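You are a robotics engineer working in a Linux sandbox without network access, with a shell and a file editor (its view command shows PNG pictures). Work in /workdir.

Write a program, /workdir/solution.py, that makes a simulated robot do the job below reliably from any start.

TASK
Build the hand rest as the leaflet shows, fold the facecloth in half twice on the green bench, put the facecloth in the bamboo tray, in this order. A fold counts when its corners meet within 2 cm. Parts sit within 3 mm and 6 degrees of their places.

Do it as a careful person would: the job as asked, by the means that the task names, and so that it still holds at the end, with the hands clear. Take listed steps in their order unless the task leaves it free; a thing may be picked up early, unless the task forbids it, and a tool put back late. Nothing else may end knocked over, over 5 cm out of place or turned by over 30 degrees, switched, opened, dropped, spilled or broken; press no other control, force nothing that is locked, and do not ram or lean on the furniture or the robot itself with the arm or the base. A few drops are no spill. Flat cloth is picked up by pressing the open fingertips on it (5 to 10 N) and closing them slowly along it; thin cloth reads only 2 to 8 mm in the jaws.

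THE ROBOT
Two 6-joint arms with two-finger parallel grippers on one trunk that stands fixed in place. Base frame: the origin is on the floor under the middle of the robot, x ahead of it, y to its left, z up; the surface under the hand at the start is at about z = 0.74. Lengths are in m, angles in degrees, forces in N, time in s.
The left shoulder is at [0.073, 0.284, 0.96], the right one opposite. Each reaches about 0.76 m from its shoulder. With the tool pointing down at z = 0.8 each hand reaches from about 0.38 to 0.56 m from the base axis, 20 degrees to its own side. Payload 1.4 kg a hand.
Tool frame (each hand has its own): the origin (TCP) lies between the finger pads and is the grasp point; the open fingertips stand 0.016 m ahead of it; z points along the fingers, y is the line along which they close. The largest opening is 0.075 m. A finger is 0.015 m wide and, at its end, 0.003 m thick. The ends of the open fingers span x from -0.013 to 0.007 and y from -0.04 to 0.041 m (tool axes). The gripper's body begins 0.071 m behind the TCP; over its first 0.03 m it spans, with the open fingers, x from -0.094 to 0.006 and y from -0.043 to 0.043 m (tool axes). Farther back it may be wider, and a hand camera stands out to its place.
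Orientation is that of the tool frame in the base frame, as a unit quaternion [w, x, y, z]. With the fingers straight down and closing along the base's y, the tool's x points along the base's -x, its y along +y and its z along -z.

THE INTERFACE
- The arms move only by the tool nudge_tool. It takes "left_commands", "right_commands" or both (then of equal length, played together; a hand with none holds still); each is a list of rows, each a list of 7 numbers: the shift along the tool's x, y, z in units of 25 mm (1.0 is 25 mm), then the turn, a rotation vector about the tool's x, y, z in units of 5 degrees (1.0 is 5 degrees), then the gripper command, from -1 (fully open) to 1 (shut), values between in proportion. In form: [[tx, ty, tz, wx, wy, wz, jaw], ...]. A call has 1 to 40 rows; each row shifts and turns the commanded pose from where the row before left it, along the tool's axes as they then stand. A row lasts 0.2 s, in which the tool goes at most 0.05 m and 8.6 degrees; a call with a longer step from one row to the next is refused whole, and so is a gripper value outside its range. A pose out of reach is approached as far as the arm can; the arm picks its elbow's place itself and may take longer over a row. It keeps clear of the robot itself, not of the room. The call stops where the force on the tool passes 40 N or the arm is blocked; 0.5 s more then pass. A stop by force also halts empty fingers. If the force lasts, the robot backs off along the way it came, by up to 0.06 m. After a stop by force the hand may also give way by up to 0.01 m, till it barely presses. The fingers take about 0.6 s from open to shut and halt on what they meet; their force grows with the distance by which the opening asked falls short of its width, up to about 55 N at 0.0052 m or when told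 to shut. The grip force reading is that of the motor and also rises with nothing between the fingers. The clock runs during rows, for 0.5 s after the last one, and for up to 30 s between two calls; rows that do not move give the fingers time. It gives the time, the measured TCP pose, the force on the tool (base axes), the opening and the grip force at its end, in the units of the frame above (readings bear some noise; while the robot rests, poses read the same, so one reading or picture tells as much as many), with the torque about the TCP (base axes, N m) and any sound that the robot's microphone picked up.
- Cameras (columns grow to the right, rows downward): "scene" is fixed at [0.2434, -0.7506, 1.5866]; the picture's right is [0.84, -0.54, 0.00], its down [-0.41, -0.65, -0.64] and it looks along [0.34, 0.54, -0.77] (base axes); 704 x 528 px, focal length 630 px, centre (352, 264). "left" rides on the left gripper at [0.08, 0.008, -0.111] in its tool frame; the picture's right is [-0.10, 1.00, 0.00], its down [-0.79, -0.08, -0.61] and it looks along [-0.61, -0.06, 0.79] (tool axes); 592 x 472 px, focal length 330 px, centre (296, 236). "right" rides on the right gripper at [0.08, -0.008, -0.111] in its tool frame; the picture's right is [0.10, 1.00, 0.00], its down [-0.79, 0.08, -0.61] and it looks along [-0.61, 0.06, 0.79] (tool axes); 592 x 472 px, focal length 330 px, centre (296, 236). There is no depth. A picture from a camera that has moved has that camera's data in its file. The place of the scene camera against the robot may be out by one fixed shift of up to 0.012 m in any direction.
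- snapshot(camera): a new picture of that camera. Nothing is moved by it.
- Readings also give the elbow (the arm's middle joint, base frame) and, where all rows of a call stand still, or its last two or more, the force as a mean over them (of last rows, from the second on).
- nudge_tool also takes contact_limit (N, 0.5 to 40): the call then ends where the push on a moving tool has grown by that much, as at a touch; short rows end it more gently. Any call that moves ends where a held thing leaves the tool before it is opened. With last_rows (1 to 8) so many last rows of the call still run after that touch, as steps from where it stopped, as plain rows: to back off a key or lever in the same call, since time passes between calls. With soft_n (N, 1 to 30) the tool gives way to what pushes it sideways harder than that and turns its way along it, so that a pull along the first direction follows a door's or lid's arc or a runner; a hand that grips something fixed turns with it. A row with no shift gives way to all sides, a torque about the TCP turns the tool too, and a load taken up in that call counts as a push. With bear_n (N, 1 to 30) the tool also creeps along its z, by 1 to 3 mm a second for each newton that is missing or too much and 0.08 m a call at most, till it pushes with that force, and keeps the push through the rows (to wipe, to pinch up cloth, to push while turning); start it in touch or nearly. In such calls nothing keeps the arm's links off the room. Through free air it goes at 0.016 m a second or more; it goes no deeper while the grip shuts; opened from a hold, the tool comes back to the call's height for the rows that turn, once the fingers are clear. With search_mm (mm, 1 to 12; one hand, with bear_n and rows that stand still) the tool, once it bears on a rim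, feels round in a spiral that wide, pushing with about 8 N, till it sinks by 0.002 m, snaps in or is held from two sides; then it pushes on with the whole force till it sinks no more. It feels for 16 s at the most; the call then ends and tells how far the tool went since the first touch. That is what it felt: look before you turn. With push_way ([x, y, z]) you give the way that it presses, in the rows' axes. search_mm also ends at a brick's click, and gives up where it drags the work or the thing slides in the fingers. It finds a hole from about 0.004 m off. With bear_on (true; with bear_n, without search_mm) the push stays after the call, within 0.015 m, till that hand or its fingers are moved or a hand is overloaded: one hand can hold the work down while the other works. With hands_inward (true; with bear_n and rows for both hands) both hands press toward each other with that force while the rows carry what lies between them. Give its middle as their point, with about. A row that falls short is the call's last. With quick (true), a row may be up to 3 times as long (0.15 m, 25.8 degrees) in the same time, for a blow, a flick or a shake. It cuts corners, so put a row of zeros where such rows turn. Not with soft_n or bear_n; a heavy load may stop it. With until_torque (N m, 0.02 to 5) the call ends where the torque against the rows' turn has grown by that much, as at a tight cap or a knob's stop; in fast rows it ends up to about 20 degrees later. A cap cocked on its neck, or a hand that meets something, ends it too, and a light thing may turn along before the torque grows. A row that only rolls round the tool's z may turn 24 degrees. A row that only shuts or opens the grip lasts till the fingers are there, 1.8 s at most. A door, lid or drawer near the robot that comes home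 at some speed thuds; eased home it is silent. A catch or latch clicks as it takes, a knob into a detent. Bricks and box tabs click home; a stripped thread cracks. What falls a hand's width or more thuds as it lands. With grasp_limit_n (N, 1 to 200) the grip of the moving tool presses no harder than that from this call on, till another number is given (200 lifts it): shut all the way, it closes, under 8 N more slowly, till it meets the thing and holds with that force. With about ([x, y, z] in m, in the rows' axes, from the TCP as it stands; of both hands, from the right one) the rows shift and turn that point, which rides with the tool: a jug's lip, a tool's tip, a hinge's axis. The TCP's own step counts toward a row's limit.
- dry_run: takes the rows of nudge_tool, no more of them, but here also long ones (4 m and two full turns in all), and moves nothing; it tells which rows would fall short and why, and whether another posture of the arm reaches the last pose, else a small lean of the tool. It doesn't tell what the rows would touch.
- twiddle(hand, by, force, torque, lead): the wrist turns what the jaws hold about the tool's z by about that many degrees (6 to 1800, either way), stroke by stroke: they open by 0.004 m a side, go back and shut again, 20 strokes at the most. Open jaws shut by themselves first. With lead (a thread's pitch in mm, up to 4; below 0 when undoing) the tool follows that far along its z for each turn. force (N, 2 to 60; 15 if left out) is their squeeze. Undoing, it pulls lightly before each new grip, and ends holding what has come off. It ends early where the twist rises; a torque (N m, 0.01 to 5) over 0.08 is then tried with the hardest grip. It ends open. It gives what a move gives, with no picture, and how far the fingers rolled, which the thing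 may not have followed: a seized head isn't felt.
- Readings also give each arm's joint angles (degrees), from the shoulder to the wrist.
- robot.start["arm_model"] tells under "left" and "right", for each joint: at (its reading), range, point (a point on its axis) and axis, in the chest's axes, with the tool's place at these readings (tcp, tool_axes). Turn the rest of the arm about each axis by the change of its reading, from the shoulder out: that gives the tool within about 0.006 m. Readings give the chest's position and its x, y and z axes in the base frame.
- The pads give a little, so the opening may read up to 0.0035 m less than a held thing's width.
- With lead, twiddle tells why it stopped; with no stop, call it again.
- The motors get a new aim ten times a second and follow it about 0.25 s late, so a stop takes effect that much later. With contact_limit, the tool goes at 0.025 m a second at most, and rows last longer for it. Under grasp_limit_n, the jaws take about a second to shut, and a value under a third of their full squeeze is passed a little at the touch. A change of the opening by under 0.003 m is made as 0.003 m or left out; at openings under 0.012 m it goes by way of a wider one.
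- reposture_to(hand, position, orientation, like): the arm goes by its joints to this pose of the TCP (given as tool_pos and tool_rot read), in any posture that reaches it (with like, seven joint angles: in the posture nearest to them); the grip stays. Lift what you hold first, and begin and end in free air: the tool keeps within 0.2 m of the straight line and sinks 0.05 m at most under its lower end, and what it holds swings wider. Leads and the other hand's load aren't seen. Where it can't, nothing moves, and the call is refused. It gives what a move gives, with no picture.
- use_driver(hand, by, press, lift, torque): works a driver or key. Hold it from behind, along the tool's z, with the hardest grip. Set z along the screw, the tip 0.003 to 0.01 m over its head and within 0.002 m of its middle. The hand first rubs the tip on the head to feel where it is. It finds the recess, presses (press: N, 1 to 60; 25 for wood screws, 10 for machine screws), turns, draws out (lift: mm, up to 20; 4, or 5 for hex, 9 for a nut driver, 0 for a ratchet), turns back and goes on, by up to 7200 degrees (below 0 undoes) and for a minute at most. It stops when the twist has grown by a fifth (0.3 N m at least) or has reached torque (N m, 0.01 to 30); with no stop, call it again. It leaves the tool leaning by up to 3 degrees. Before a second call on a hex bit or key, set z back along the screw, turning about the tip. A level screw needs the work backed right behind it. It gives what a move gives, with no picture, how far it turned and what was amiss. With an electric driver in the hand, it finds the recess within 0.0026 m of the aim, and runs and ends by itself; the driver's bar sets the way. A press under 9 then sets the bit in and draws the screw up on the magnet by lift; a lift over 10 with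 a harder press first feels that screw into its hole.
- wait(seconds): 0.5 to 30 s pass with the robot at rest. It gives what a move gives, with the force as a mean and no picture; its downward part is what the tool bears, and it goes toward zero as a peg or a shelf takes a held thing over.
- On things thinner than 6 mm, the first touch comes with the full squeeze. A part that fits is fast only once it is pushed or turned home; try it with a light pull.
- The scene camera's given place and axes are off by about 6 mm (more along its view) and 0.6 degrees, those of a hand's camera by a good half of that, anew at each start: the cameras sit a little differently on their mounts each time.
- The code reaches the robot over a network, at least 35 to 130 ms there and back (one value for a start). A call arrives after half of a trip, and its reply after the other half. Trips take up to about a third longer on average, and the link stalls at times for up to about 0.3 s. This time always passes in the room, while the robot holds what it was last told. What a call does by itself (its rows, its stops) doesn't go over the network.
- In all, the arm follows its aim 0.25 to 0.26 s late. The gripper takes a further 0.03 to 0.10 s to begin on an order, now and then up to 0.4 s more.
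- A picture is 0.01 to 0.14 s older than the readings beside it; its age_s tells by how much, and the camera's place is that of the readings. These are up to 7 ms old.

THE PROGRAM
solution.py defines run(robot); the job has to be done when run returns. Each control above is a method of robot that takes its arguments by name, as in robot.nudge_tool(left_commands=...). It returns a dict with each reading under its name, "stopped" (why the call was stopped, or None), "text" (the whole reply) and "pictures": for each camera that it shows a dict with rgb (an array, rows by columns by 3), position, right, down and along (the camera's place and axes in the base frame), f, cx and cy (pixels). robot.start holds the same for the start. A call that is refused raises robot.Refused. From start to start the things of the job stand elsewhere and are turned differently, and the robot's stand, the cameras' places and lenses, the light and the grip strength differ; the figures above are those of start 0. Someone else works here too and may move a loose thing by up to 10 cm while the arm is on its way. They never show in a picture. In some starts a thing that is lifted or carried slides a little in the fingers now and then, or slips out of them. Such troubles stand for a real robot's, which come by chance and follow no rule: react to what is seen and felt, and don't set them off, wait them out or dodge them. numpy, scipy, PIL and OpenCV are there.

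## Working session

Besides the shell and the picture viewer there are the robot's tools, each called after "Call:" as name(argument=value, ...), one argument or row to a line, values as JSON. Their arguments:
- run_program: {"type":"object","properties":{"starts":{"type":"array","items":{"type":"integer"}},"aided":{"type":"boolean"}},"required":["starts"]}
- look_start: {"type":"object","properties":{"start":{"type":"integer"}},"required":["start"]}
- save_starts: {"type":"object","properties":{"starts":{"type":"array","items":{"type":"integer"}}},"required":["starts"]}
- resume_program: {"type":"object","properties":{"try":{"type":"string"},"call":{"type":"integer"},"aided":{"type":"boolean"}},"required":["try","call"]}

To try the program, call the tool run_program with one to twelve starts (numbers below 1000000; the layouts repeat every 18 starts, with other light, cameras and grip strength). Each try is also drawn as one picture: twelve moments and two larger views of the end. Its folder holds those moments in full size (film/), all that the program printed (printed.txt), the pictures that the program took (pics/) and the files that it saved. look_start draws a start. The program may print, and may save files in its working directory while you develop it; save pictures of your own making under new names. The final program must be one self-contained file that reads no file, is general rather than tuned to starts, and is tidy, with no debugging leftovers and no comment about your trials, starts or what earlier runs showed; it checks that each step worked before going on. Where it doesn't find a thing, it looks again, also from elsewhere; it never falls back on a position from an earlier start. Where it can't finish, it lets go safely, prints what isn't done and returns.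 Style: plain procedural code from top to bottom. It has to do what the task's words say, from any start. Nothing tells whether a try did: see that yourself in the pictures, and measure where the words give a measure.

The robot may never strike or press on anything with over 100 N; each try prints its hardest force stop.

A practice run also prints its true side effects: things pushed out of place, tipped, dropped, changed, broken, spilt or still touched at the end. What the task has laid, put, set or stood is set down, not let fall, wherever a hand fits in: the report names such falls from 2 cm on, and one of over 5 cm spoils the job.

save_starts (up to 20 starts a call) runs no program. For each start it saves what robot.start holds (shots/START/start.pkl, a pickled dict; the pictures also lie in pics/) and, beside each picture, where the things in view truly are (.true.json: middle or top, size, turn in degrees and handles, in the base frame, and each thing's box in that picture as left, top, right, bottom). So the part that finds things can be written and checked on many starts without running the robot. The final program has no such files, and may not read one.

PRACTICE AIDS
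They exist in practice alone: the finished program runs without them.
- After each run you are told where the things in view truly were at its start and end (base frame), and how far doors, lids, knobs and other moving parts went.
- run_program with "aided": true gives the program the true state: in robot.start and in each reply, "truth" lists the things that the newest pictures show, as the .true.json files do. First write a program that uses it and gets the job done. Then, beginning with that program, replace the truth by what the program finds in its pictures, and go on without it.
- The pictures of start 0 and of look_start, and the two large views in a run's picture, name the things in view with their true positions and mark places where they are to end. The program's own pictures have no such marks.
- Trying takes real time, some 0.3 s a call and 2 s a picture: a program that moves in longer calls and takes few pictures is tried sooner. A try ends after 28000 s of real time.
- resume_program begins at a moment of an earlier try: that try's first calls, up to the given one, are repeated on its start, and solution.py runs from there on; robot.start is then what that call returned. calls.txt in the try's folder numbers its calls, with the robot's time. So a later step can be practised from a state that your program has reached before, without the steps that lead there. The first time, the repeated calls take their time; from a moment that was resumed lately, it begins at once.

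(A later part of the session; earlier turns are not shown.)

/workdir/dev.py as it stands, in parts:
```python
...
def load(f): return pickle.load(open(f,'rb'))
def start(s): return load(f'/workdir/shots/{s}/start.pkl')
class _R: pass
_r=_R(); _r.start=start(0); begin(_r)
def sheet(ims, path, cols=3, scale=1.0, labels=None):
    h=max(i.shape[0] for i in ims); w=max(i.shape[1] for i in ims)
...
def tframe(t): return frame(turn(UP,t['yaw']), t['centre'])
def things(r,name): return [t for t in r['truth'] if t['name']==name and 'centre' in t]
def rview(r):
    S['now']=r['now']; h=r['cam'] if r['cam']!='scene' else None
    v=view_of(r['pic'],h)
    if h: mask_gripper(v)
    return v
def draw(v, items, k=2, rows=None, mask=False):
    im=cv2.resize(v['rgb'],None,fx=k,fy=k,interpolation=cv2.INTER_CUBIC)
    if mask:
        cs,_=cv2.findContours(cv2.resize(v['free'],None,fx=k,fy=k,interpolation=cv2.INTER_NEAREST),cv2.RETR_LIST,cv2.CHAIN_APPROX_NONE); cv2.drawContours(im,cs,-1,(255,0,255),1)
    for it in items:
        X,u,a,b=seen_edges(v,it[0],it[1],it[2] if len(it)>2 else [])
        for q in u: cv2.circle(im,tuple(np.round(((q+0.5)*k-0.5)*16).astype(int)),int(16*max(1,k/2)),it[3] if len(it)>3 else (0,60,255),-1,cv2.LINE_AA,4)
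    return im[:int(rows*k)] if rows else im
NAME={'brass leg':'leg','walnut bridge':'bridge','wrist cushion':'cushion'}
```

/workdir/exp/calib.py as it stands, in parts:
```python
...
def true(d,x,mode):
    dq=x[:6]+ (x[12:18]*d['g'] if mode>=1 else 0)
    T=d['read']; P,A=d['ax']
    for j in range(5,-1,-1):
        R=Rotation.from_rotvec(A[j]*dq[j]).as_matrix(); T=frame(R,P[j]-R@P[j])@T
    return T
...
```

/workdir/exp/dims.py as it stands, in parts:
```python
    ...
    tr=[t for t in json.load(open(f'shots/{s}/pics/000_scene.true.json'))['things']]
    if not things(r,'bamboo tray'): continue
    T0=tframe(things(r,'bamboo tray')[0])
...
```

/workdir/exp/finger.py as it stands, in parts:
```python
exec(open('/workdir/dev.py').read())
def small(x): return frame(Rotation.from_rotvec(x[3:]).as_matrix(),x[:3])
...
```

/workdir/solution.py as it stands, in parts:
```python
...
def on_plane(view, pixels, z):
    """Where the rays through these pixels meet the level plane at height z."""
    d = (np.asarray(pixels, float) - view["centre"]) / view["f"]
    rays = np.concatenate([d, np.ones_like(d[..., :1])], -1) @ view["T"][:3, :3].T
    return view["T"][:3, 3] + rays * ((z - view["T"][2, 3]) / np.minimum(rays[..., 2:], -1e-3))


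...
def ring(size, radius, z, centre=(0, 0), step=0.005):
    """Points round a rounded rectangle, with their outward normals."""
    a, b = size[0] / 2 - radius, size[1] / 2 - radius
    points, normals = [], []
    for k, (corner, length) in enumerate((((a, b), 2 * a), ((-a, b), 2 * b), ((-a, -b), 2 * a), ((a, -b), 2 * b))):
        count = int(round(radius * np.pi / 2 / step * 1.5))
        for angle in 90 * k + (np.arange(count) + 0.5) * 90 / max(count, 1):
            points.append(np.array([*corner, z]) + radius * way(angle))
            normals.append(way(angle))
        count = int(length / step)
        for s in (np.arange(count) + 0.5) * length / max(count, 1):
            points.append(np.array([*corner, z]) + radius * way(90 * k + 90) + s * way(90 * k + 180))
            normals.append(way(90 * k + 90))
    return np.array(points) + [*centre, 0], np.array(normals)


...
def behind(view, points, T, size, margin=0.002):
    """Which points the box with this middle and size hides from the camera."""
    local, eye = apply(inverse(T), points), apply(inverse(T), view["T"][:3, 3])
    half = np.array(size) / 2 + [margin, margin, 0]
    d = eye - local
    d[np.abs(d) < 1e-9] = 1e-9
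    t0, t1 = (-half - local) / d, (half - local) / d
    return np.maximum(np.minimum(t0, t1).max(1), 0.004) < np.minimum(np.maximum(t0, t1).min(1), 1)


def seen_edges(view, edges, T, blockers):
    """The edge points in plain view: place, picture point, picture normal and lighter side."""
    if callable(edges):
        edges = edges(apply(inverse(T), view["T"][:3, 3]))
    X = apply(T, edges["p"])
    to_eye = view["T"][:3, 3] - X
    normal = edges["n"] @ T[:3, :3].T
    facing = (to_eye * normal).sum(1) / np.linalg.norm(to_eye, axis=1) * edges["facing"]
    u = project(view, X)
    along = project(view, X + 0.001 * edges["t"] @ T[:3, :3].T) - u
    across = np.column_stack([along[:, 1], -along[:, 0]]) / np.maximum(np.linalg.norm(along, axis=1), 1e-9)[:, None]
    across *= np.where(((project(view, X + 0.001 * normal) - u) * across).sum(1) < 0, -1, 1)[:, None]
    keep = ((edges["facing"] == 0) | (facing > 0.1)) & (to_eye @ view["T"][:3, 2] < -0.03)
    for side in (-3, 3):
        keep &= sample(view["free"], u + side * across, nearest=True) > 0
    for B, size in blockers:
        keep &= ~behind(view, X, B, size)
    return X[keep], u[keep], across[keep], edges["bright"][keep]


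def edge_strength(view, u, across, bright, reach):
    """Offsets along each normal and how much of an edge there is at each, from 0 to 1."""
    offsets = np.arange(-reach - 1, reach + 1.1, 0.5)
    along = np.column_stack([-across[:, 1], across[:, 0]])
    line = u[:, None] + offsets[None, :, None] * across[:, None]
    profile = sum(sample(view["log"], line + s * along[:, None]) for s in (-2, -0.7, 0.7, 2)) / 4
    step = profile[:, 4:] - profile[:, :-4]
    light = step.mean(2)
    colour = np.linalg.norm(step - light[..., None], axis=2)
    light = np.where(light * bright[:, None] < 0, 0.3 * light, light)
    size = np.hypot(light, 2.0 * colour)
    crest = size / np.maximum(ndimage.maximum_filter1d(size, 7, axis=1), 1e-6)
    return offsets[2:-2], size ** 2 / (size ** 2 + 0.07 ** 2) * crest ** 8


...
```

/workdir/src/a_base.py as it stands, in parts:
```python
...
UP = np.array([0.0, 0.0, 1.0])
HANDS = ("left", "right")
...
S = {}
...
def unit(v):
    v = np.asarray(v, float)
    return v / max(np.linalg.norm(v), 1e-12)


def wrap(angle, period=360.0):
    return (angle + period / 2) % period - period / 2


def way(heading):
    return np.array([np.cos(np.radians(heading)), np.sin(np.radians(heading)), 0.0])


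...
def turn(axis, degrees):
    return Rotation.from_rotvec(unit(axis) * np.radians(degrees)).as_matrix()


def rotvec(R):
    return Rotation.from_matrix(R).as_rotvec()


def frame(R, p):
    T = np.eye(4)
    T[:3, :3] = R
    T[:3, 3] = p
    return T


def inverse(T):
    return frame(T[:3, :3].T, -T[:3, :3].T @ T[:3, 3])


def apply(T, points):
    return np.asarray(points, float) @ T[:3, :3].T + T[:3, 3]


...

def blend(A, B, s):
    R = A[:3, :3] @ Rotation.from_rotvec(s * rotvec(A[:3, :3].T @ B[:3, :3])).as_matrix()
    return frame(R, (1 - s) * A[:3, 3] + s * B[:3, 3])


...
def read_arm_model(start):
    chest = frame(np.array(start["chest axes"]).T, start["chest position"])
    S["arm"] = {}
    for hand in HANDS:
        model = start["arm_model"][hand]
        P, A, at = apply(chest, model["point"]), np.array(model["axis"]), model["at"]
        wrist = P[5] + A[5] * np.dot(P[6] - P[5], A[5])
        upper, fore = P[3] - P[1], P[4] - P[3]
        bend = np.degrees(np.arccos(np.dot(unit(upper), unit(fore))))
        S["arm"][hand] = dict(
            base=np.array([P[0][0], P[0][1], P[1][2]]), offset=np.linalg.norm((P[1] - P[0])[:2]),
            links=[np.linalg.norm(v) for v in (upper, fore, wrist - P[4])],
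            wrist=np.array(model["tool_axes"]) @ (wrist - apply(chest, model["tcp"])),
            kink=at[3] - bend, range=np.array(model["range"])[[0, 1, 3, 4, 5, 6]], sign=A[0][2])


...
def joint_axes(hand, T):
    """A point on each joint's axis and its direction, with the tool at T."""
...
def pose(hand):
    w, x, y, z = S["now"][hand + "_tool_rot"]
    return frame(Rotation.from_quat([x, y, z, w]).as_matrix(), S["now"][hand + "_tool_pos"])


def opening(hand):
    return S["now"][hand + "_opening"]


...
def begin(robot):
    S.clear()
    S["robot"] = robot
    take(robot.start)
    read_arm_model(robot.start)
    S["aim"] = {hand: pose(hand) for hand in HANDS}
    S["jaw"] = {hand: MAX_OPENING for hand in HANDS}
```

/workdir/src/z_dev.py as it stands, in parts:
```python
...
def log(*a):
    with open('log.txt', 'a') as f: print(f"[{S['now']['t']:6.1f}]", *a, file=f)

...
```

View /workdir/pics/a.png

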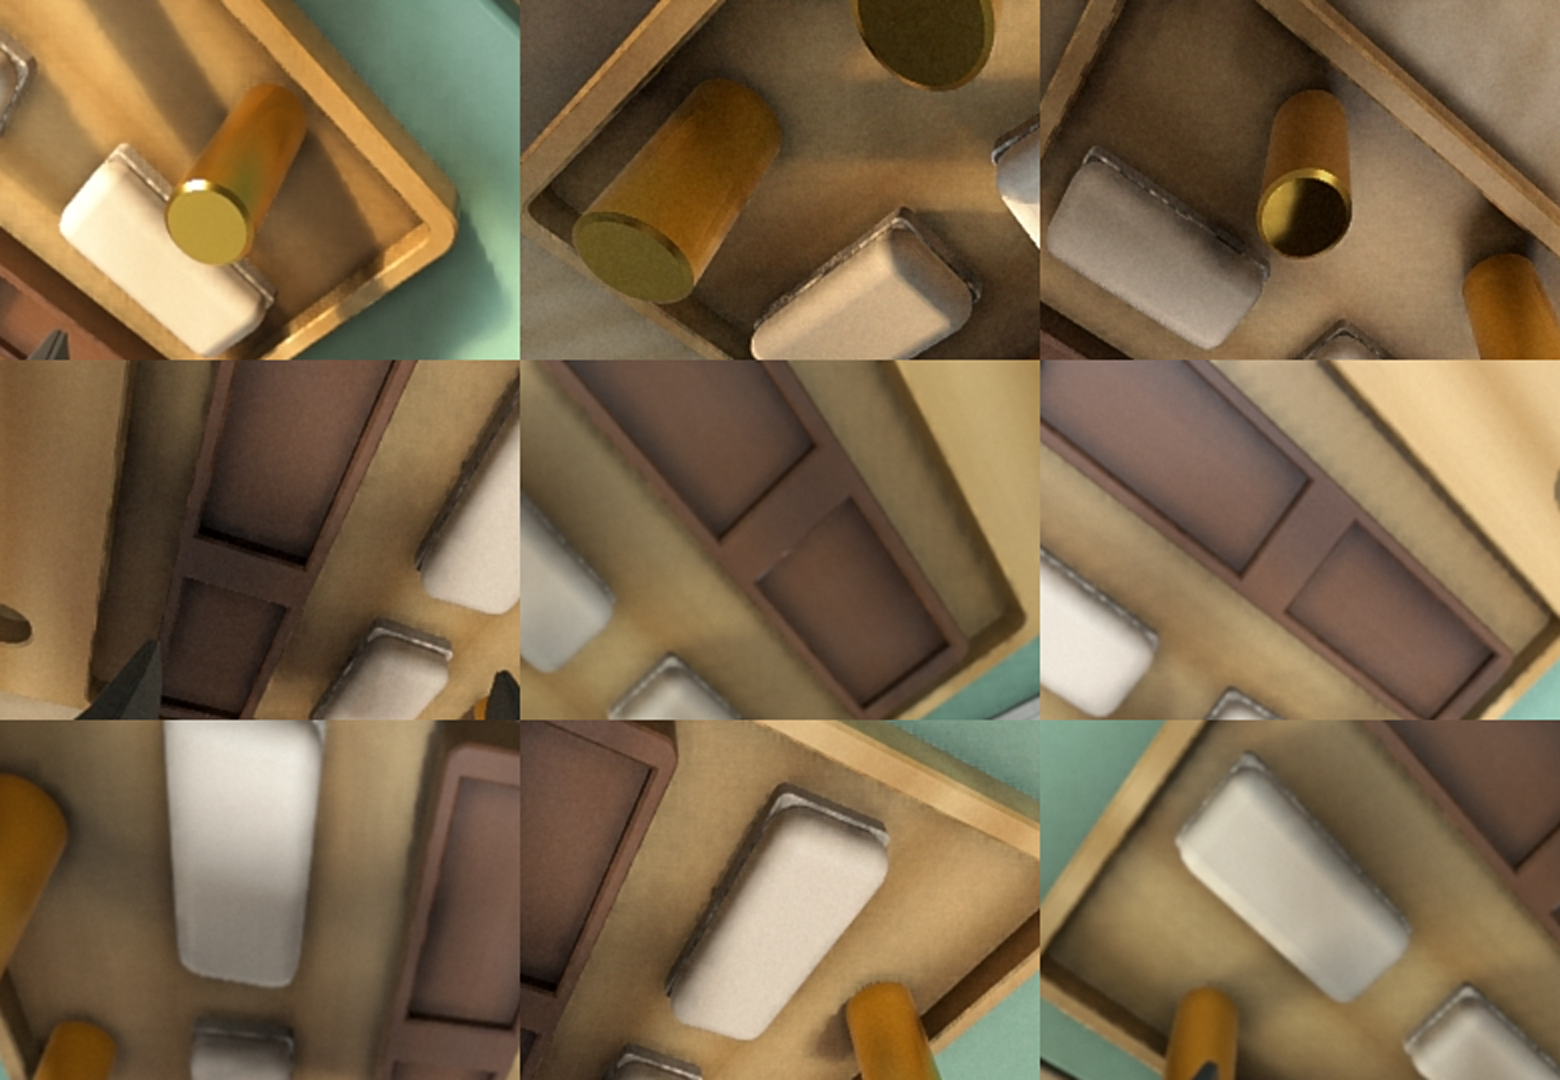

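```bash
cd /workdir && python3 - <<'E'
import re
a=open('src/a_base.py').read()
a=a.replace('''def blend(A, B, s):''','''def nudge(x):
    """The pose for a shift and a rotation vector."""
    return frame(Rotation.from_rotvec(x[3:]).as_matrix(), x[:3])


def offset(A, B):
    """The shift and rotation vector, in A's axes, that lead to B."""
    D = inverse(A) @ B
    return np.concatenate([D[:3, 3], rotvec(D[:3, :3])])


def spread(*sizes):
    """Covariance of a pose from its three shifts (m) and three turns (degrees)."""
    return np.diag((np.concatenate([sizes[:3], np.radians(sizes[3:])]) + 1e-7) ** 2)


def blend(A, B, s):''')
open('src/a_base.py','w').write(a)
E
cat > src/b_edges.py <<'E'


# ---------------------------------------------------------------- pictures

# Outer and inner outline of one finger in the tool frame (y counted outward from its pad), and the gripper's body.
FINGER_OUT = np.array([[0.0054, 0.0028, 0.0145], [0.0058, 0.0075, -0.0131], [0.006, 0.0185, -0.0397], [0.006, 0.034, -0.071]])
FINGER_IN = np.array([[0.0051, 0.0005, 0.0146], [-0.0052, 0.0004, 0.0148], [-0.0172, 0.0002, 0.0006],
                      [-0.0369, 0.0015, -0.0219], [-0.066, 0.0, -0.060]])
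PALM = np.array([[x, y, z] for x in (-0.094, 0.008) for y in (-0.048, 0.048) for z in (-0.068, -0.095)])


def view_of(picture):
    R = Rotation.from_matrix(np.column_stack([picture["right"], picture["down"], picture["along"]])).as_matrix()
    rgb = np.ascontiguousarray(picture["rgb"]).astype(np.uint8)
    smooth = cv2.GaussianBlur(rgb.astype(np.float32), (0, 0), 0.8)
    return dict(rgb=rgb, log=np.log(smooth + 12), T=frame(R, picture["position"]), f=picture["f"],
                centre=np.array([picture["cx"], picture["cy"]]) - 0.5, free=np.ones(rgb.shape[:2], np.uint8))


def mask_gripper(view, mount, width):
    """Mark what a hand's own gripper hides from its camera."""
    own = dict(view, T=mount)
    pieces = [np.vstack([FINGER_OUT[:2], FINGER_IN[:3]]), np.vstack([FINGER_OUT[1:], FINGER_IN[2:]])]
    hidden = np.zeros_like(view["free"])
    for points in [PALM] + [(p + [0, width / 2, 0]) * [1, side, 1] for p in pieces for side in (-1, 1)]:
        cv2.fillConvexPoly(hidden, cv2.convexHull(np.round(project(own, points)).astype(np.int32)), 1)
    view["free"] = 1 - cv2.dilate(hidden, np.ones((7, 7), np.uint8))


def project(view, points):
    c = apply(inverse(view["T"]), points)
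    return view["centre"] + view["f"] * c[..., :2] / np.maximum(c[..., 2:], 0.01)


def on_plane(view, pixels, z):
    """Where the rays through these pixels meet the level plane at height z."""
    d = (np.asarray(pixels, float) - view["centre"]) / view["f"]
    rays = np.concatenate([d, np.ones_like(d[..., :1])], -1) @ view["T"][:3, :3].T
    return view["T"][:3, 3] + rays * ((z - view["T"][2, 3]) / np.minimum(rays[..., 2:], -1e-3))


def sample(image, pixels, nearest=False):
    pixels = np.asarray(pixels, np.float32)
    flat = pixels.reshape(-1, 2)
    padded = np.zeros((-(-max(len(flat), 1) // 1024) * 1024, 2), np.float32)
    padded[:len(flat)] = np.clip(flat, -3000, 3000)
    out = cv2.remap(image, padded.reshape(-1, 1024, 2), None, cv2.INTER_NEAREST if nearest else cv2.INTER_LINEAR,
                    borderMode=cv2.BORDER_CONSTANT if nearest else cv2.BORDER_REPLICATE)
    return out.reshape((-1,) + image.shape[2:])[:len(flat)].reshape(pixels.shape[:-1] + image.shape[2:])


# ---------------------------------------------------------------- fitting shapes to edges

def ring(size, radius, z, centre=(0, 0), step=0.005):
    """Points round a rounded rectangle, with their outward normals."""
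    a, b = size[0] / 2 - radius, size[1] / 2 - radius
    points, normals = [], []
    for k, (corner, length) in enumerate((((a, b), 2 * a), ((-a, b), 2 * b), ((-a, -b), 2 * a), ((a, -b), 2 * b))):
        count = int(round(radius * np.pi / 2 / step * 1.5))
        for angle in 90 * k + (np.arange(count) + 0.5) * 90 / max(count, 1):
            points.append(np.array([*corner, z]) + radius * way(angle))
            normals.append(way(angle))
        count = int(length / step)
        for s in (np.arange(count) + 0.5) * length / max(count, 1):
            points.append(np.array([*corner, z]) + radius * way(90 * k + 90) + s * way(90 * k + 180))
            normals.append(way(90 * k + 90))
    return np.array(points) + [*centre, 0], np.array(normals)


def edge(outline, facing=0, bright=0, tangents=None):
    """Edge points. facing: the side of the wall that must face the camera (0: any); bright: the lighter side."""
    points, normals = outline
    return dict(p=points, n=normals, t=np.cross(UP, normals) if tangents is None else tangents,
                facing=np.full(len(points), facing), bright=np.full(len(points), bright))


def join(*edges):
    return {key: np.concatenate([e[key] for e in edges]) for key in edges[0]}


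def walk(corners, step):
    """Evenly spaced points along a chain of corners, and the chain's direction at each."""
    legs = np.diff(corners, axis=0)
    lengths = np.maximum(np.linalg.norm(legs, axis=1), 1e-9)
    ends = np.concatenate([[0], np.cumsum(lengths)])
    s = np.arange(step / 2, ends[-1], step)
    k = np.searchsorted(ends, s, side="right") - 1
    tangents = legs[k] / lengths[k, None]
    return corners[k] + (s - ends[k])[:, None] * tangents, tangents


def silhouette(surface, eye, step=0.003):
    """Edge points of a convex body as seen from eye."""
    ahead = -unit(eye)
    side = unit(np.cross(ahead, np.eye(3)[np.argmin(np.abs(ahead))]))
    rays = surface - eye
    flat = rays @ np.column_stack([side, np.cross(ahead, side)]) / np.maximum(rays @ ahead, 1e-3)[:, None]
    hull = cv2.convexHull(flat.astype(np.float32), returnPoints=False)[:, 0]
    points, tangents = walk(surface[np.append(hull, hull[0])], step)
    normals = np.cross(tangents, points - eye)
    normals *= (np.sign((normals * points).sum(1)) / np.linalg.norm(normals, axis=1))[:, None]
    return edge((points, normals), tangents=tangents)


def finger_edges(width):
    parts = []
    for side in (-1, 1):
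        for corners, outward in ((FINGER_OUT[:3], 1), (FINGER_IN[:4], -1)):
            points, tangents = walk((corners + [0, width / 2, 0]) * [1, side, 1], 0.0025)
            parts.append(edge((points, np.tile([0.0, side * outward, 0.0], (len(points), 1))), 0, 1, tangents))
    return join(*parts)


def behind(view, points, T, size, margin=0.002):
    """Which points the box with this middle and size hides from the camera."""
    local, eye = apply(inverse(T), points), apply(inverse(T), view["T"][:3, 3])
    half = np.array(size) / 2 + [margin, margin, 0]
    d = eye - local
    d[np.abs(d) < 1e-9] = 1e-9
    t0, t1 = (-half - local) / d, (half - local) / d
    return np.maximum(np.minimum(t0, t1).max(1), 0.004) < np.minimum(np.maximum(t0, t1).min(1), 1)


def seen_edges(view, edges, T, blockers=()):
    """The edge points in plain view: place, picture point, picture normal and lighter side."""
    if callable(edges):
        edges = edges(apply(inverse(T), view["T"][:3, 3]))
    X = apply(T, edges["p"])
    to_eye = view["T"][:3, 3] - X
    normal = edges["n"] @ T[:3, :3].T
    facing = (to_eye * normal).sum(1) / np.linalg.norm(to_eye, axis=1) * edges["facing"]
    u = project(view, X)
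    along = project(view, X + 0.001 * edges["t"] @ T[:3, :3].T) - u
    across = np.column_stack([along[:, 1], -along[:, 0]]) / np.maximum(np.linalg.norm(along, axis=1), 1e-9)[:, None]
    across *= np.where(((project(view, X + 0.001 * normal) - u) * across).sum(1) < 0, -1, 1)[:, None]
    keep = ((edges["facing"] == 0) | (facing > 0.1)) & (to_eye @ view["T"][:3, 2] < -0.03)
    for side in (-3, 3):
        keep &= sample(view["free"], u + side * across, nearest=True) > 0
    for B, size in blockers:
        keep &= ~behind(view, X, B, size)
    return X[keep], u[keep], across[keep], edges["bright"][keep]


def edge_strength(view, u, across, bright, reach):
    """Offsets along each normal and how much of an edge there is at each, from 0 to 1."""
    offsets = np.arange(-reach - 1, reach + 1.1, 0.5)
    along = np.column_stack([-across[:, 1], across[:, 0]])
    line = u[:, None] + offsets[None, :, None] * across[:, None]
    profile = sum(sample(view["log"], line + s * along[:, None]) for s in (-2, -0.7, 0.7, 2)) / 4
    step = profile[:, 4:] - profile[:, :-4]
    light = step.mean(2)
    colour = np.linalg.norm(step - light[..., None], axis=2)
    light = np.where(light * bright[:, None] < 0, 0.3 * light, light)
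    size = np.hypot(light, 2.0 * colour)
    crest = size / np.maximum(ndimage.maximum_filter1d(size, 7, axis=1), 1e-6)
    free = sample(view["free"], line[:, 2:-2], nearest=True)
    return offsets[2:-2], size ** 2 / (size ** 2 + 0.07 ** 2) * crest ** 8 * free


def fit_edges(view, edges, T, doubt, blockers=(), scales=(6, 4, 2.5, 1.5, 1.0), home=None):
    """Move a shape from T till its edges lie on the picture's. doubt: the covariance of its pose about home.
    Gives the pose, the covariance left, the number of edge points in view and the share that match."""
    home = T if home is None else home
    stiff = np.linalg.inv(doubt)
    for scale in scales:
        X, u, across, bright = seen_edges(view, edges, T, blockers)
        if len(X) < 8:
            return dict(T=T, doubt=doubt, share=0.0, count=len(X))
        offsets, strength = edge_strength(view, u, across, bright, int(3 * scale + 2))
        local = apply(inverse(T), X)
        motions = [*np.eye(3), *(np.cross(axis, local) for axis in np.eye(3))]
        J = np.column_stack([((project(view, apply(T, local + 1e-5 * m)) - u) * across).sum(1) / 1e-5 for m in motions])
        away, x = offset(home, T), np.zeros(6)
        for _ in range(8):
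            weights = strength * np.exp(-0.5 * ((offsets - (J @ x)[:, None]) / scale) ** 2)
            total = weights.sum(1)
            target = (weights * offsets).sum(1) / np.maximum(total, 1e-9)
            w = total / (total + 0.6) / (3 * scale ** 2)
            firmness = J.T @ (J * w[:, None]) + stiff
            x = np.linalg.solve(firmness, J.T @ (w * target) - stiff @ away)
        share = float((strength * (np.abs(offsets - (J @ x)[:, None]) < 1.0)).max(1).mean())
        T = T @ nudge(x)
    return dict(T=T, doubt=np.linalg.inv(firmness), share=share, count=len(X))


def best_fit(view, edges, T, doubt, blockers=(), tries=6, enough=0.85):
    """fit_edges, begun anew from other likely poses while the match is poor."""
    root, dice, best = np.linalg.cholesky(doubt), np.random.default_rng(0), None
    for k in range(tries + 1):
        fit = fit_edges(view, edges, T @ nudge(root @ dice.normal(size=6) * (k > 0)), doubt, blockers, home=T)
        away = np.linalg.solve(root, offset(T, fit["T"]))
        fit["merit"] = fit["share"] - (away @ away + 40) / (4 * fit["count"] + 40)
        if best is None or fit["merit"] > best["merit"]:
            best = fit
        if best["share"] > enough:
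            break
    return best
E
cat > src/c_things.py <<'E'


# ---------------------------------------------------------------- the kit (each frame in the middle of its part)

BENCH_Z = 0.74
TRAY_SIZE = (0.235, 0.286, 0.022)
WELL_SIZE, WELL_MIDDLE, WELL_FLOOR = (0.2185, 0.2085), (0.0, -0.0308), -0.004
HOLES = np.array([[-0.0695, 0.110, 0.011], [0.0695, 0.110, 0.011]])
HOLE_WIDTH = 0.0245
SIZE = dict(leg=(0.024, 0.024, 0.070), bridge=(0.198, 0.050, 0.019), cushion=(0.080, 0.038, 0.024))
POCKET_SIZE, POCKET_X = (0.082, 0.040), 0.0505

TRAY_EDGES = join(
    edge(ring(TRAY_SIZE[:2], 0.0115, 0.0105)), edge(ring(TRAY_SIZE[:2], 0.0115, -0.011), facing=1),
    edge(ring(WELL_SIZE, 0.006, 0.0105, WELL_MIDDLE), bright=1),
    *[edge(ring((HOLE_WIDTH, HOLE_WIDTH), HOLE_WIDTH / 2, 0.0105, hole[:2]), bright=1) for hole in HOLES])
POCKET_EDGES = join(*[edge(ring(POCKET_SIZE, 0.0, 0.0095, (x, 0), 0.003), bright=1) for x in (-POCKET_X, POCKET_X)])


def body(size, layers):
    """Points on a convex part, from its layers: height, inset and corner radius."""
    angles = [way(a) for a in np.arange(0, 360, 10) + 5]
    return np.array([np.sign(d) * [size[0] / 2 - inset - r, size[1] / 2 - inset - r, 0] + r * d + z * UP
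                     for z, inset, r in layers for d in angles])


SURFACE = dict(
    leg=body(SIZE["leg"], [(s * z, inset, 0.012 - inset) for s in (-1, 1) for z, inset in ((0.035, 0.0012), (0.0338, 0))]),
    bridge=body(SIZE["bridge"], [(-0.0095, 0, 0.005), (0.0088, 0, 0.005), (0.0095, 0.0007, 0.0043)]),
    cushion=body(SIZE["cushion"], [(-0.012, 0, 0.001), (-0.008, 0, 0.001), (0.006, 0.001, 0.006),
                                   (0.009, 0.0018, 0.0052), (0.0112, 0.004, 0.003), (0.012, 0.007, 0.0)]))


def edges_of(kind):
    def edges(eye):
        outline = silhouette(SURFACE[kind], eye, 0.002 if kind == "leg" else 0.003)
        return join(outline, POCKET_EDGES) if kind == "bridge" and eye[2] > 0.02 else outline
    return edges
E
cat > src/d_calib.py <<'E'


# ---------------------------------------------------------------- where the hands truly are
# A Kalman filter keeps, for each arm, the errors of its joint readings, of its base, of its camera's mount and
# a rest that changes with the posture; and the tray's place. Every picture of the tray improves them.

JOINTS, BASE, MOUNT, REST = slice(0, 6), slice(6, 9), slice(9, 15), slice(15, 21)
ARM = dict(left=slice(0, 21), right=slice(21, 42))
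TRAY = slice(42, 45)
REST_DOUBT = spread(0.0015, 0.0015, 0.0015, 0.3, 0.3, 0.3)
FIT_DOUBT = spread(0.0003, 0.0003, 0.0004, 0.12, 0.12, 0.05)


def true_pose(hand, T, x=None):
    """Where the tool is when it reads T."""
    x = (S["x"] if x is None else x)[ARM[hand]]
    points, axes = joint_axes(hand, T)
    for point, R in zip(points[::-1], Rotation.from_rotvec(axes * x[JOINTS, None]).as_matrix()[::-1]):
        T = frame(R, point - R @ point) @ T
    rest = nudge(x[REST])
    return frame(rest[:3, :3] @ T[:3, :3], T[:3, 3] + x[BASE] + rest[:3, 3])


def reading_for(hand, goal):
    """What the tool reads when it truly is at goal."""
    T = goal
    for _ in range(3):
        T = goal @ inverse(true_pose(hand, T)) @ T
    return T


def here(hand):
    return true_pose(hand, pose(hand))


def mount(hand, x=None):
    return S["mount"][hand] @ nudge((S["x"] if x is None else x)[ARM[hand]][MOUNT])


def tray(x=None):
    px, py, yaw = (S["x"] if x is None else x)[TRAY]
    return frame(turn(UP, np.degrees(yaw)), [px, py, BENCH_Z + TRAY_SIZE[2] / 2])


def loosen(part, doubt, keep=1.0):
    """Let a part of the filter's state fade toward zero and grow less sure."""
    S["x"][part] *= keep
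    S["P"][part, :] *= keep
    S["P"][:, part] *= keep
    S["P"][part, part] += doubt


def sensitivity(place, x):
    """How the pose place(x) changes with each entry of the state."""
    T = place(x)
    return np.column_stack([offset(T, place(x + 1e-6 * e)) / 1e-6 for e in np.eye(len(x))])


def learn(view, edges, place, blockers=(), start=None, need=0.6, tries=6):
    """Fit a shape whose pose in the camera should be place(state); a good fit improves the state."""
    x, P = S["x"], S["P"]
    H = sensitivity(place, x)
    doubt, T = H @ P @ H.T + FIT_DOUBT, view["T"] @ place(x)
    fit = best_fit(view, edges, T, doubt, blockers, tries) if start is None else \
        fit_edges(view, edges, start, doubt, blockers, (2.5, 1.5, 1.0), T)
    fit["good"] = fit["share"] > need and fit["count"] >= 40
    if fit["good"]:
        gain = P @ H.T @ np.linalg.inv(doubt)
        error = offset(T, fit["T"])
        wanted = place(x) @ nudge(H @ gain @ error + offset(T @ nudge(error), fit["T"]))
        S["x"] = x + gain @ error
        S["x"] = S["x"] + gain @ offset(place(S["x"]), wanted)
        S["P"] = P - gain @ (doubt - fit["doubt"]) @ gain.T
    return fit


def start_filter(start):
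    arm_doubt = np.concatenate([np.full(6, np.radians(2.3)) ** 2, np.full(3, 0.008) ** 2,
                                np.diag(spread(0.002, 0.002, 0.0035, 0.2, 0.2, 0.2)), np.diag(REST_DOUBT)])
    S["x"], S["P"] = np.zeros(45), np.diag(np.concatenate([arm_doubt, arm_doubt, np.ones(3)]))
    S["mount"], S["looked"] = {}, {}
    for hand in HANDS:
        view = view_of(start["pictures"][hand])
        S["mount"][hand] = inverse(pose(hand)) @ view["T"]
        S["looked"][hand] = pose(hand)
        learn(dict(view, T=S["mount"][hand]), finger_edges(opening(hand)), lambda x: inverse(mount(hand, x)))


def placed(view):
    """Give a hand's picture the best known place of its camera."""
    view["tool"] = true_pose(view["hand"], view["read"])
    view["T"] = view["tool"] @ mount(view["hand"])
    return view


def hand_view(hand, picture):
    moved = offset(S["looked"][hand], pose(hand))
    keep = np.exp(-np.linalg.norm(moved[:3]) / 0.25 - np.linalg.norm(moved[3:]) / 1.2 - 0.01)
    first = ARM[hand].start
    loosen(slice(first + REST.start, first + REST.stop), (1 - keep ** 2) * REST_DOUBT, keep)
    S["looked"][hand] = pose(hand)
    view = dict(view_of(picture), hand=hand, read=pose(hand))
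    mask_gripper(view, mount(hand), opening(hand))
    return placed(view)


def look(hand):
    return hand_view(hand, S["robot"].snapshot(camera=hand)["pictures"][hand])


def see_tray(view, blockers=(), start=None, need=0.7):
    """Fit the tray in a hand's picture and learn from it."""
    hand = view["hand"]
    loosen(TRAY, np.diag([0.0002, 0.0002, 0.001]) ** 2)
    fit = learn(view, TRAY_EDGES, lambda x: inverse(true_pose(hand, view["read"], x) @ mount(hand, x)) @ tray(x),
                blockers, start, need)
    placed(view)
    return fit
E
python3 - <<'E'
s=open('/workdir/dev.py').read()
s=s.replace('''    S['now']=r['now']; h=r['cam'] if r['cam']!='scene' else None
    v=view_of(r['pic'],h)
    if h: mask_gripper(v)
    return v''','''    S['now']=r['now']
    return view_of(r['pic']) if r['cam']=='scene' else hand_view(r['cam'],r['pic'])
def restart(s):
    st=start(s) if isinstance(s,int) else s
    _r.start=st; begin(_r); start_filter(st)''').replace("begin(_r)\ndef sheet","begin(_r); start_filter(_r.start)\ndef sheet")
open('/workdir/dev.py','w').write(s)
E
cat > exp/t1.py <<'E'
exec(open('/workdir/dev.py').read())
import time
ims=[]; OUT=[]
for s in (1,5,8,10,13,16):
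    restart(s); print('start',s,(S['x'][9:12]*1000).round(1),(S['x'][30:33]*1000).round(1))
    first=True; out=[]
    for f in sorted(glob.glob(f'runs/006_start{s}/snap*look*pkl')):
        r=load(f); v=rview(r); 
        if first:
            t=things(r,'bamboo tray')[0]; T0=tframe(t); S['x'][TRAY]=[*t['centre'][:2],np.radians(t['yaw'])]; S['P'][TRAY,TRAY]=np.diag([.0005,.0005,.004])**2; first=False
        t0=time.time(); before=v['tool']
        bl=[(tframe(t),t['size']) for n in NAME for t in things(r,n)]
        fit=see_tray(v,bl)
        e=offset(before,v['tool'])
        out.append(f"{r['cam'][0]}{fit['share']:.2f}/{np.linalg.norm(e[:3])*1000:.1f}/{np.degrees(np.linalg.norm(e[3:])):.1f}")
        items=[(TRAY_EDGES,tray(),bl)]
        if fit['good']:
          for n,k in NAME.items():
            for t in things(r,n):
                T=tray()@inverse(T0)@tframe(t); b2=[b for b in bl if not np.allclose(b[0],tframe(t))]
                p=fit_edges(v,edges_of(k),T,spread(.003,.003,0,0,0,0 if k=='leg' else 3),b2,(3,2,1.5,1))
                if p['count']>50: OUT.append((k,p['share'],*offset(T,p['T'])[[0,1,5]]*[1000,1000,57.3],s,t['centre'][0])); items.append((edges_of(k),p['T'],b2,(255,0,0)))
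          pickle.dump(dict(T=v['T'],tray=tray(),T0=T0),open(f.replace('snap_','fit_'),'wb'))
        if len(out)==5: ims.append(draw(v,items,1,400,True))
    print(' '.join(out),time.time()-t0)
sheet(ims,'pics/a.png',3)
for k in SIZE:
    A=np.array([o[1:] for o in OUT if o[0]==k]); keys=set(map(tuple,A[:,4:]))
    R=np.vstack([A[(A[:,4:]==q).all(1),1:4]-A[(A[:,4:]==q).all(1),1:4].mean(0) for q in keys])
    print(k,len(A),np.percentile(A[:,0],[0,5,50]),A[:,1:4].std(0),R.std(0))
E
python3 exp/t1.py
```

```text
start 1 [-0.7  0.9 -1.2] [-1.5  2.  -1.9]
r0.90/5.2/4.3 r0.89/6.3/0.1 r0.96/3.3/0.1 r0.93/2.8/0.2 r0.95/3.5/0.4 r0.95/1.7/0.2 r0.94/1.3/0.2 r0.92/1.2/0.2 r0.96/2.2/0.1 r0.97/2.0/0.2 r0.96/1.4/0.2 r0.95/2.2/0.2 r0.90/1.5/0.1 r0.97/1.0/0.1 l0.71/15.1/3.1 l0.96/4.7/0.1 l0.92/3.0/0.6 l0.98/2.8/0.7 l0.95/2.2/0.7 l0.97/3.7/0.3 l0.94/4.8/0.4 l0.94/1.5/0.2 0.08201360702514648
start 5 [ 1.  -1.7  1.8] [-1.9  1.5 -1.6]
r0.89/4.3/1.9 r0.98/2.7/0.2 r0.91/2.6/0.1 r0.95/0.9/0.2 r0.87/2.7/0.3 r0.96/2.1/0.3 r0.96/3.6/0.2 r0.87/1.5/0.2 r0.96/3.1/0.2 r0.95/0.8/0.2 r0.91/1.1/0.1 r0.92/1.4/0.1 r0.95/1.9/0.3 r0.89/2.3/0.1 l0.42/0.0/0.0 l0.43/0.0/0.0 l0.61/0.0/0.0 l0.39/0.0/0.0 l0.38/0.0/0.0 l0.51/0.0/0.0 l0.65/0.0/0.0 l0.93/12.2/3.5 0.08347058296203613
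start 8 [ 0.9 -0.7  0.3] [ 2.  -1.6  6.1]
r0.97/4.7/2.2 r0.96/3.3/0.2 r0.95/0.9/0.2 r0.92/3.1/0.4 r0.93/1.6/0.3 r0.96/1.7/0.4 r0.95/1.3/0.1 r0.94/1.2/0.3 r0.94/1.3/0.1 r0.96/1.0/0.1 r0.98/1.4/0.3 r0.94/1.3/0.2 r0.97/1.9/0.5 r0.93/0.4/0.3 l0.94/8.1/4.2 l0.97/2.8/1.2 l0.95/3.7/0.4 l0.94/0.8/0.4 l0.91/1.5/0.1 l0.91/0.5/0.4 l0.91/0.2/0.1 l0.97/2.2/0.5 0.08339333534240723
start 10 [-1.5 -1.5  2.4] [ 0.  2. -2.]
r0.97/2.6/1.0 r0.97/1.1/0.2 r0.98/1.2/0.3 r0.97/1.1/0.3 r0.98/1.8/0.2 r0.95/2.3/0.1 r0.91/1.3/0.3 r0.88/2.9/0.5 r0.93/0.7/0.2 r0.94/2.1/0.3 r0.98/0.7/0.4 r0.94/2.2/0.5 r0.91/0.5/0.1 r0.98/1.1/0.1 l0.90/6.0/3.3 l0.93/2.6/0.1 l0.92/1.7/0.1 l0.90/0.7/0.3 l0.88/1.5/0.3 l0.93/0.3/0.2 l0.93/1.4/0.4 l0.95/1.9/0.3 0.07692837715148926
start 13 [ 0.4 -3.7  0.5] [0.2 0.3 2.8]
r0.49/0.0/0.0 r0.68/0.0/0.0 r0.73/24.4/2.9 r0.54/0.0/0.0 r0.75/8.6/1.9 r0.72/11.6/1.2 r0.76/7.8/0.2 r0.95/9.3/0.5 r0.96/8.1/0.6 r0.94/2.9/0.6 r0.84/6.2/0.5 r0.96/7.0/0.6 r0.95/4.3/0.5 r0.88/4.9/0.5 l0.95/10.3/3.6 l0.92/2.5/0.5 l0.85/0.4/0.4 l0.91/1.7/0.3 l0.87/0.8/0.4 l0.89/2.2/0.3 l0.95/0.9/0.2 l0.95/1.1/0.5 0.08313751220703125
start 16 [-0.1 -2.9  1.9] [-2.7  1.7 -6.5]
r0.86/1.3/2.1 r0.90/1.8/1.1 r0.90/0.9/0.2 r0.94/1.1/0.3 r0.93/1.3/0.1 r0.89/2.2/0.3 r0.92/0.6/0.1 r0.94/2.6/0.3 r0.98/1.2/0.2 r0.94/2.2/0.0 r0.97/2.5/0.4 r0.91/3.1/0.4 r0.94/1.3/0.2 r0.92/0.7/0.2 l0.89/10.3/3.4 l0.87/1.0/0.2 l0.79/1.7/0.5 l0.86/1.6/0.7 l0.89/2.3/0.3 l0.96/2.4/0.5 l0.96/1.6/0.2 l0.94/1.5/0.4 0.0796353816986084
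leg 178 [0.2887 0.579  0.7535] [1.7049 1.3246 0.    ] [1.4129 1.0728 0.    ]
bridge 120 [0.5573 0.5995 0.8082] [0.9703 1.6531 0.5503] [0.7863 1.4798 0.5393]
cushion 194 [0.57   0.7457 0.8976] [1.5937 1.6513 0.4906] [1.2964 1.3258 0.4578]
```

View /workdir/pics/a.png

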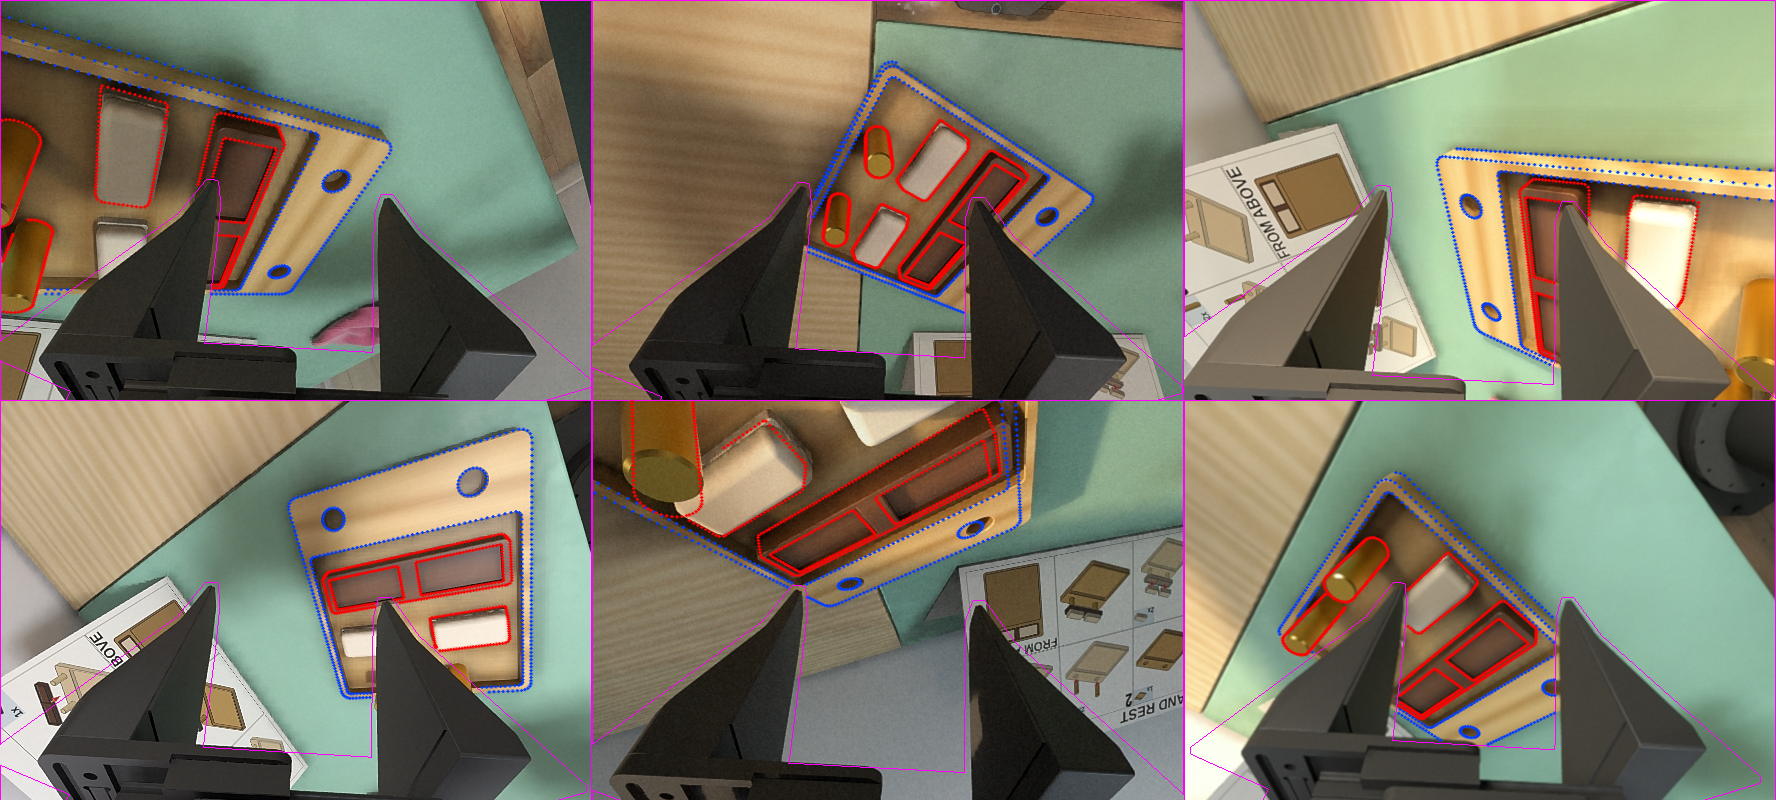

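```bash
cd /workdir && python3 - <<'E'
s=open('src/b_edges.py').read()
s=s.replace("[0.006, 0.0185, -0.0397], [0.006, 0.034, -0.071]])","[0.006, 0.0185, -0.0397], [0.006, 0.023, -0.071]])")
s=s.replace('''def fit_edges(view, edges, T, doubt, blockers=(), scales=(6, 4, 2.5, 1.5, 1.0), home=None):''','''def fit_edges(view, edges, T, doubt, blockers=(), scales=(7, 5, 3.5, 2.5, 1.5, 1.0), home=None):''')
s+='''

def top_view(view, z, low, high, step):
    """The picture laid out on the level plane at height z (rows along x, columns along y), and what of it is seen."""
    grid = np.stack(np.meshgrid(np.arange(low[0], high[0], step), np.arange(low[1], high[1], step), [z], indexing="ij"), -1)[:, :, 0]
    pixels, rays = project(view, grid), grid - view["T"][:3, 3]
    steep = (rays @ view["T"][:3, 2] > 0.02) & (-rays[..., 2] > 0.4 * np.linalg.norm(rays, axis=2))
    return grid, pixels, (sample(view["free"], pixels, nearest=True) > 0) & steep
'''
open('src/b_edges.py','w').write(s)
s=open('src/d_calib.py').read()
s=s.replace('''def learn(view, edges, place, blockers=(), start=None, need=0.6, tries=6):''','''def learn(view, edges, place, blockers=(), start=None, need=0.6):''')
s=s.replace("best_fit(view, edges, T, doubt, blockers, tries)","best_fit(view, edges, T, doubt, blockers)")
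open('src/d_calib.py','w').write(s)
E
cat > src/e_find.py <<'E'


# ---------------------------------------------------------------- finding the tray and the parts

def tray_guesses(view, count=8, step=0.004):
    """Likely poses of the tray, by sliding its outline over the picture as seen from above."""
    grid, pixels, seen = top_view(view, BENCH_Z + TRAY_SIZE[2], (0.0, -0.85), (0.9, 0.85), step)
    flat = cv2.GaussianBlur(sample(view["log"], pixels), (0, 0), 0.6)
    gx, gy = np.gradient(flat, axis=(0, 1))
    lines = ((gx + 1j * gy) ** 2).sum(2)
    lines *= ndimage.binary_erosion(seen, iterations=2) / (np.abs(lines) + 0.01)
    green = np.clip((flat[..., 1] - flat[..., 0]) / 0.08, 0, 1) * seen
    layers = [cv2.GaussianBlur(a.astype(np.float32), (0, 0), 1.2) for a in (lines.real, lines.imag, seen, green)]
    upper = TRAY_EDGES["facing"] == 0
    inside = np.array([[x, y, 0] for x in np.linspace(-0.1, 0.1, 7) for y in np.linspace(-0.125, 0.125, 7)])
    found = []
    for yaw in range(0, 360, 4):
        R = turn(UP, yaw)
        normals = (TRAY_EDGES["n"][upper] @ R.T @ [1, 1j, 0]) ** 2
        sums = []
        for layer, points, weights in zip(layers, [TRAY_EDGES["p"][upper]] * 3 + [inside], (normals.real, normals.imag, 1, 1)):
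            kernel = np.zeros((95, 95), np.float32)
            np.add.at(kernel, tuple(np.round((points @ R.T)[:, :2] / step + 47).astype(int).T), weights)
            sums.append(cv2.filter2D(layer, -1, kernel, borderType=cv2.BORDER_CONSTANT))
        score = (sums[0] + sums[1] - 3 * sums[3]) / (sums[2] + 120)
        at = np.unravel_index(score.argmax(), score.shape)
        found.append((score[at], yaw, grid[at] - UP * TRAY_SIZE[2] / 2))
    guesses = []
    for _, yaw, p in sorted(found, key=lambda f: -f[0]):
        if all(abs(wrap(yaw - a)) > 6 or np.linalg.norm(p - b) > 0.015 for a, b in guesses):
            guesses.append((yaw, p))
    return [frame(turn(UP, yaw), p) for yaw, p in guesses[:count]]


def search_tray(view):
    """The best pose for the tray anywhere in a picture whose camera is only roughly known."""
    doubt, best = spread(0.01, 0.01, 0.012, 3.5, 3.5, 3.0), None
    for guess in tray_guesses(view):
        fit = best_fit(view, TRAY_EDGES, guess, doubt, tries=3)
        if best is None or fit["merit"] > best["merit"]:
            best = fit
    return best
E
cat > exp/t2.py <<'E'
exec(open('/workdir/dev.py').read())
import time
ims=[]
def test(v,t,tag):
    T0=tframe(t); n=len(seen_edges(v,TRAY_EDGES,T0)[0]); t0=time.time()
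    G=tray_guesses(v); ok=[i for i,g in enumerate(G) if np.linalg.norm(offset(T0,g)[:3])<0.06 and abs(offset(T0,g)[5])<0.2]
    f=search_tray(v); e=offset(T0,f['T']); good=np.linalg.norm(e[:3])<0.06 and abs(e[5])<0.2
    print(tag,n,ok[:1],f"{f['share']:.2f} {f['count']} {'OK' if good else '--'}",end=' | ')
    return time.time()-t0
for s in range(18):
    restart(s); t=[t for t in json.load(open(f'shots/{s}/pics/000_scene.true.json'))['things']+json.load(open(f'shots/{s}/pics/000_right.true.json'))['things']+json.load(open(f'shots/{s}/pics/000_left.true.json'))['things'] if t['name']=='bamboo tray' and 'centre' in t][0]
    for h in HANDS: test(hand_view(h,S['now']['pictures'][h]),t,f'{s}{h[0]}')
    print()
for s in (5,13,16):
    for f in sorted(glob.glob(f'runs/006_start{s}/snap*look*pkl'))[::2]:
        restart(s); r=load(f); dt=test(rview(r),things(r,'bamboo tray')[0],r['cam'][0])
    print(dt)
E
python3 exp/t2.py
```

```text
0l 168 [0] 0.90 181 OK | 0r 419 [0] 0.90 422 OK | 
1l 335 [1] 0.94 374 OK | 1r 190 [0] 0.78 210 OK | 
2l 251 [2] 0.90 258 OK | 2r 356 [0] 0.90 358 OK | 
3l 224 [] 0.76 231 -- | 3r 407 [0] 0.93 383 OK | 
4l 333 [1] 0.93 364 OK | 4r 291 [0] 0.92 310 OK | 
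5l 202 [2] 0.92 234 OK | 5r 429 [0] 0.82 432 OK | 
6l 242 [1] 0.84 207 -- | 6r 391 [0] 0.90 391 OK | 
7l 217 [4] 0.87 201 -- | 7r 341 [0] 0.98 328 OK | 
8l 291 [3] 0.97 279 OK | 8r 348 [0] 0.95 331 OK | 
9l 252 [4] 0.90 208 -- | 9r 333 [0] 0.96 323 OK | 
10l 323 [0] 0.90 329 OK | 10r 423 [0] 0.93 417 OK | 
11l 274 [3] 0.94 297 OK | 11r 231 [0] 0.84 249 OK | Traceback (most recent call last):
  File "/workdir/exp/t2.py", line 11, in <module>
    restart(s); t=[t for t in json.load(open(f'shots/{s}/pics/000_scene.true.json'))['things']+json.load(open(f'shots/{s}/pics/000_right.true.json'))['things']+json.load(open(f'shots/{s}/pics/000_left.true.json'))['things'] if t['name']=='bamboo tray' and 'centre' in t][0]
                  ~~~~~~~~~~~~~~~~~~~~~~~~~~~~~~~~~~~~~~~~~~~~~~~~~~~~~~~~~~~~~~~~~~~~~~~~~~~~~~~~~~~~~~~~~~~~~~~~~~~~~~~~~~~~~~~~~~~~~~~~~~~~~~~~~~~~~~~~~~~~~~~~~~~~~~~~~~~~~~~~~~~~~~~~~~~~~~~~~~~~~~~~~~~~~~~~~~~~~~~~~~~~~~~~~~~~~~~~~~~~~~~~~~~~~~~~~~~~~~~~~~~~~~~~~~~~^^^
IndexError: list index out of range
```

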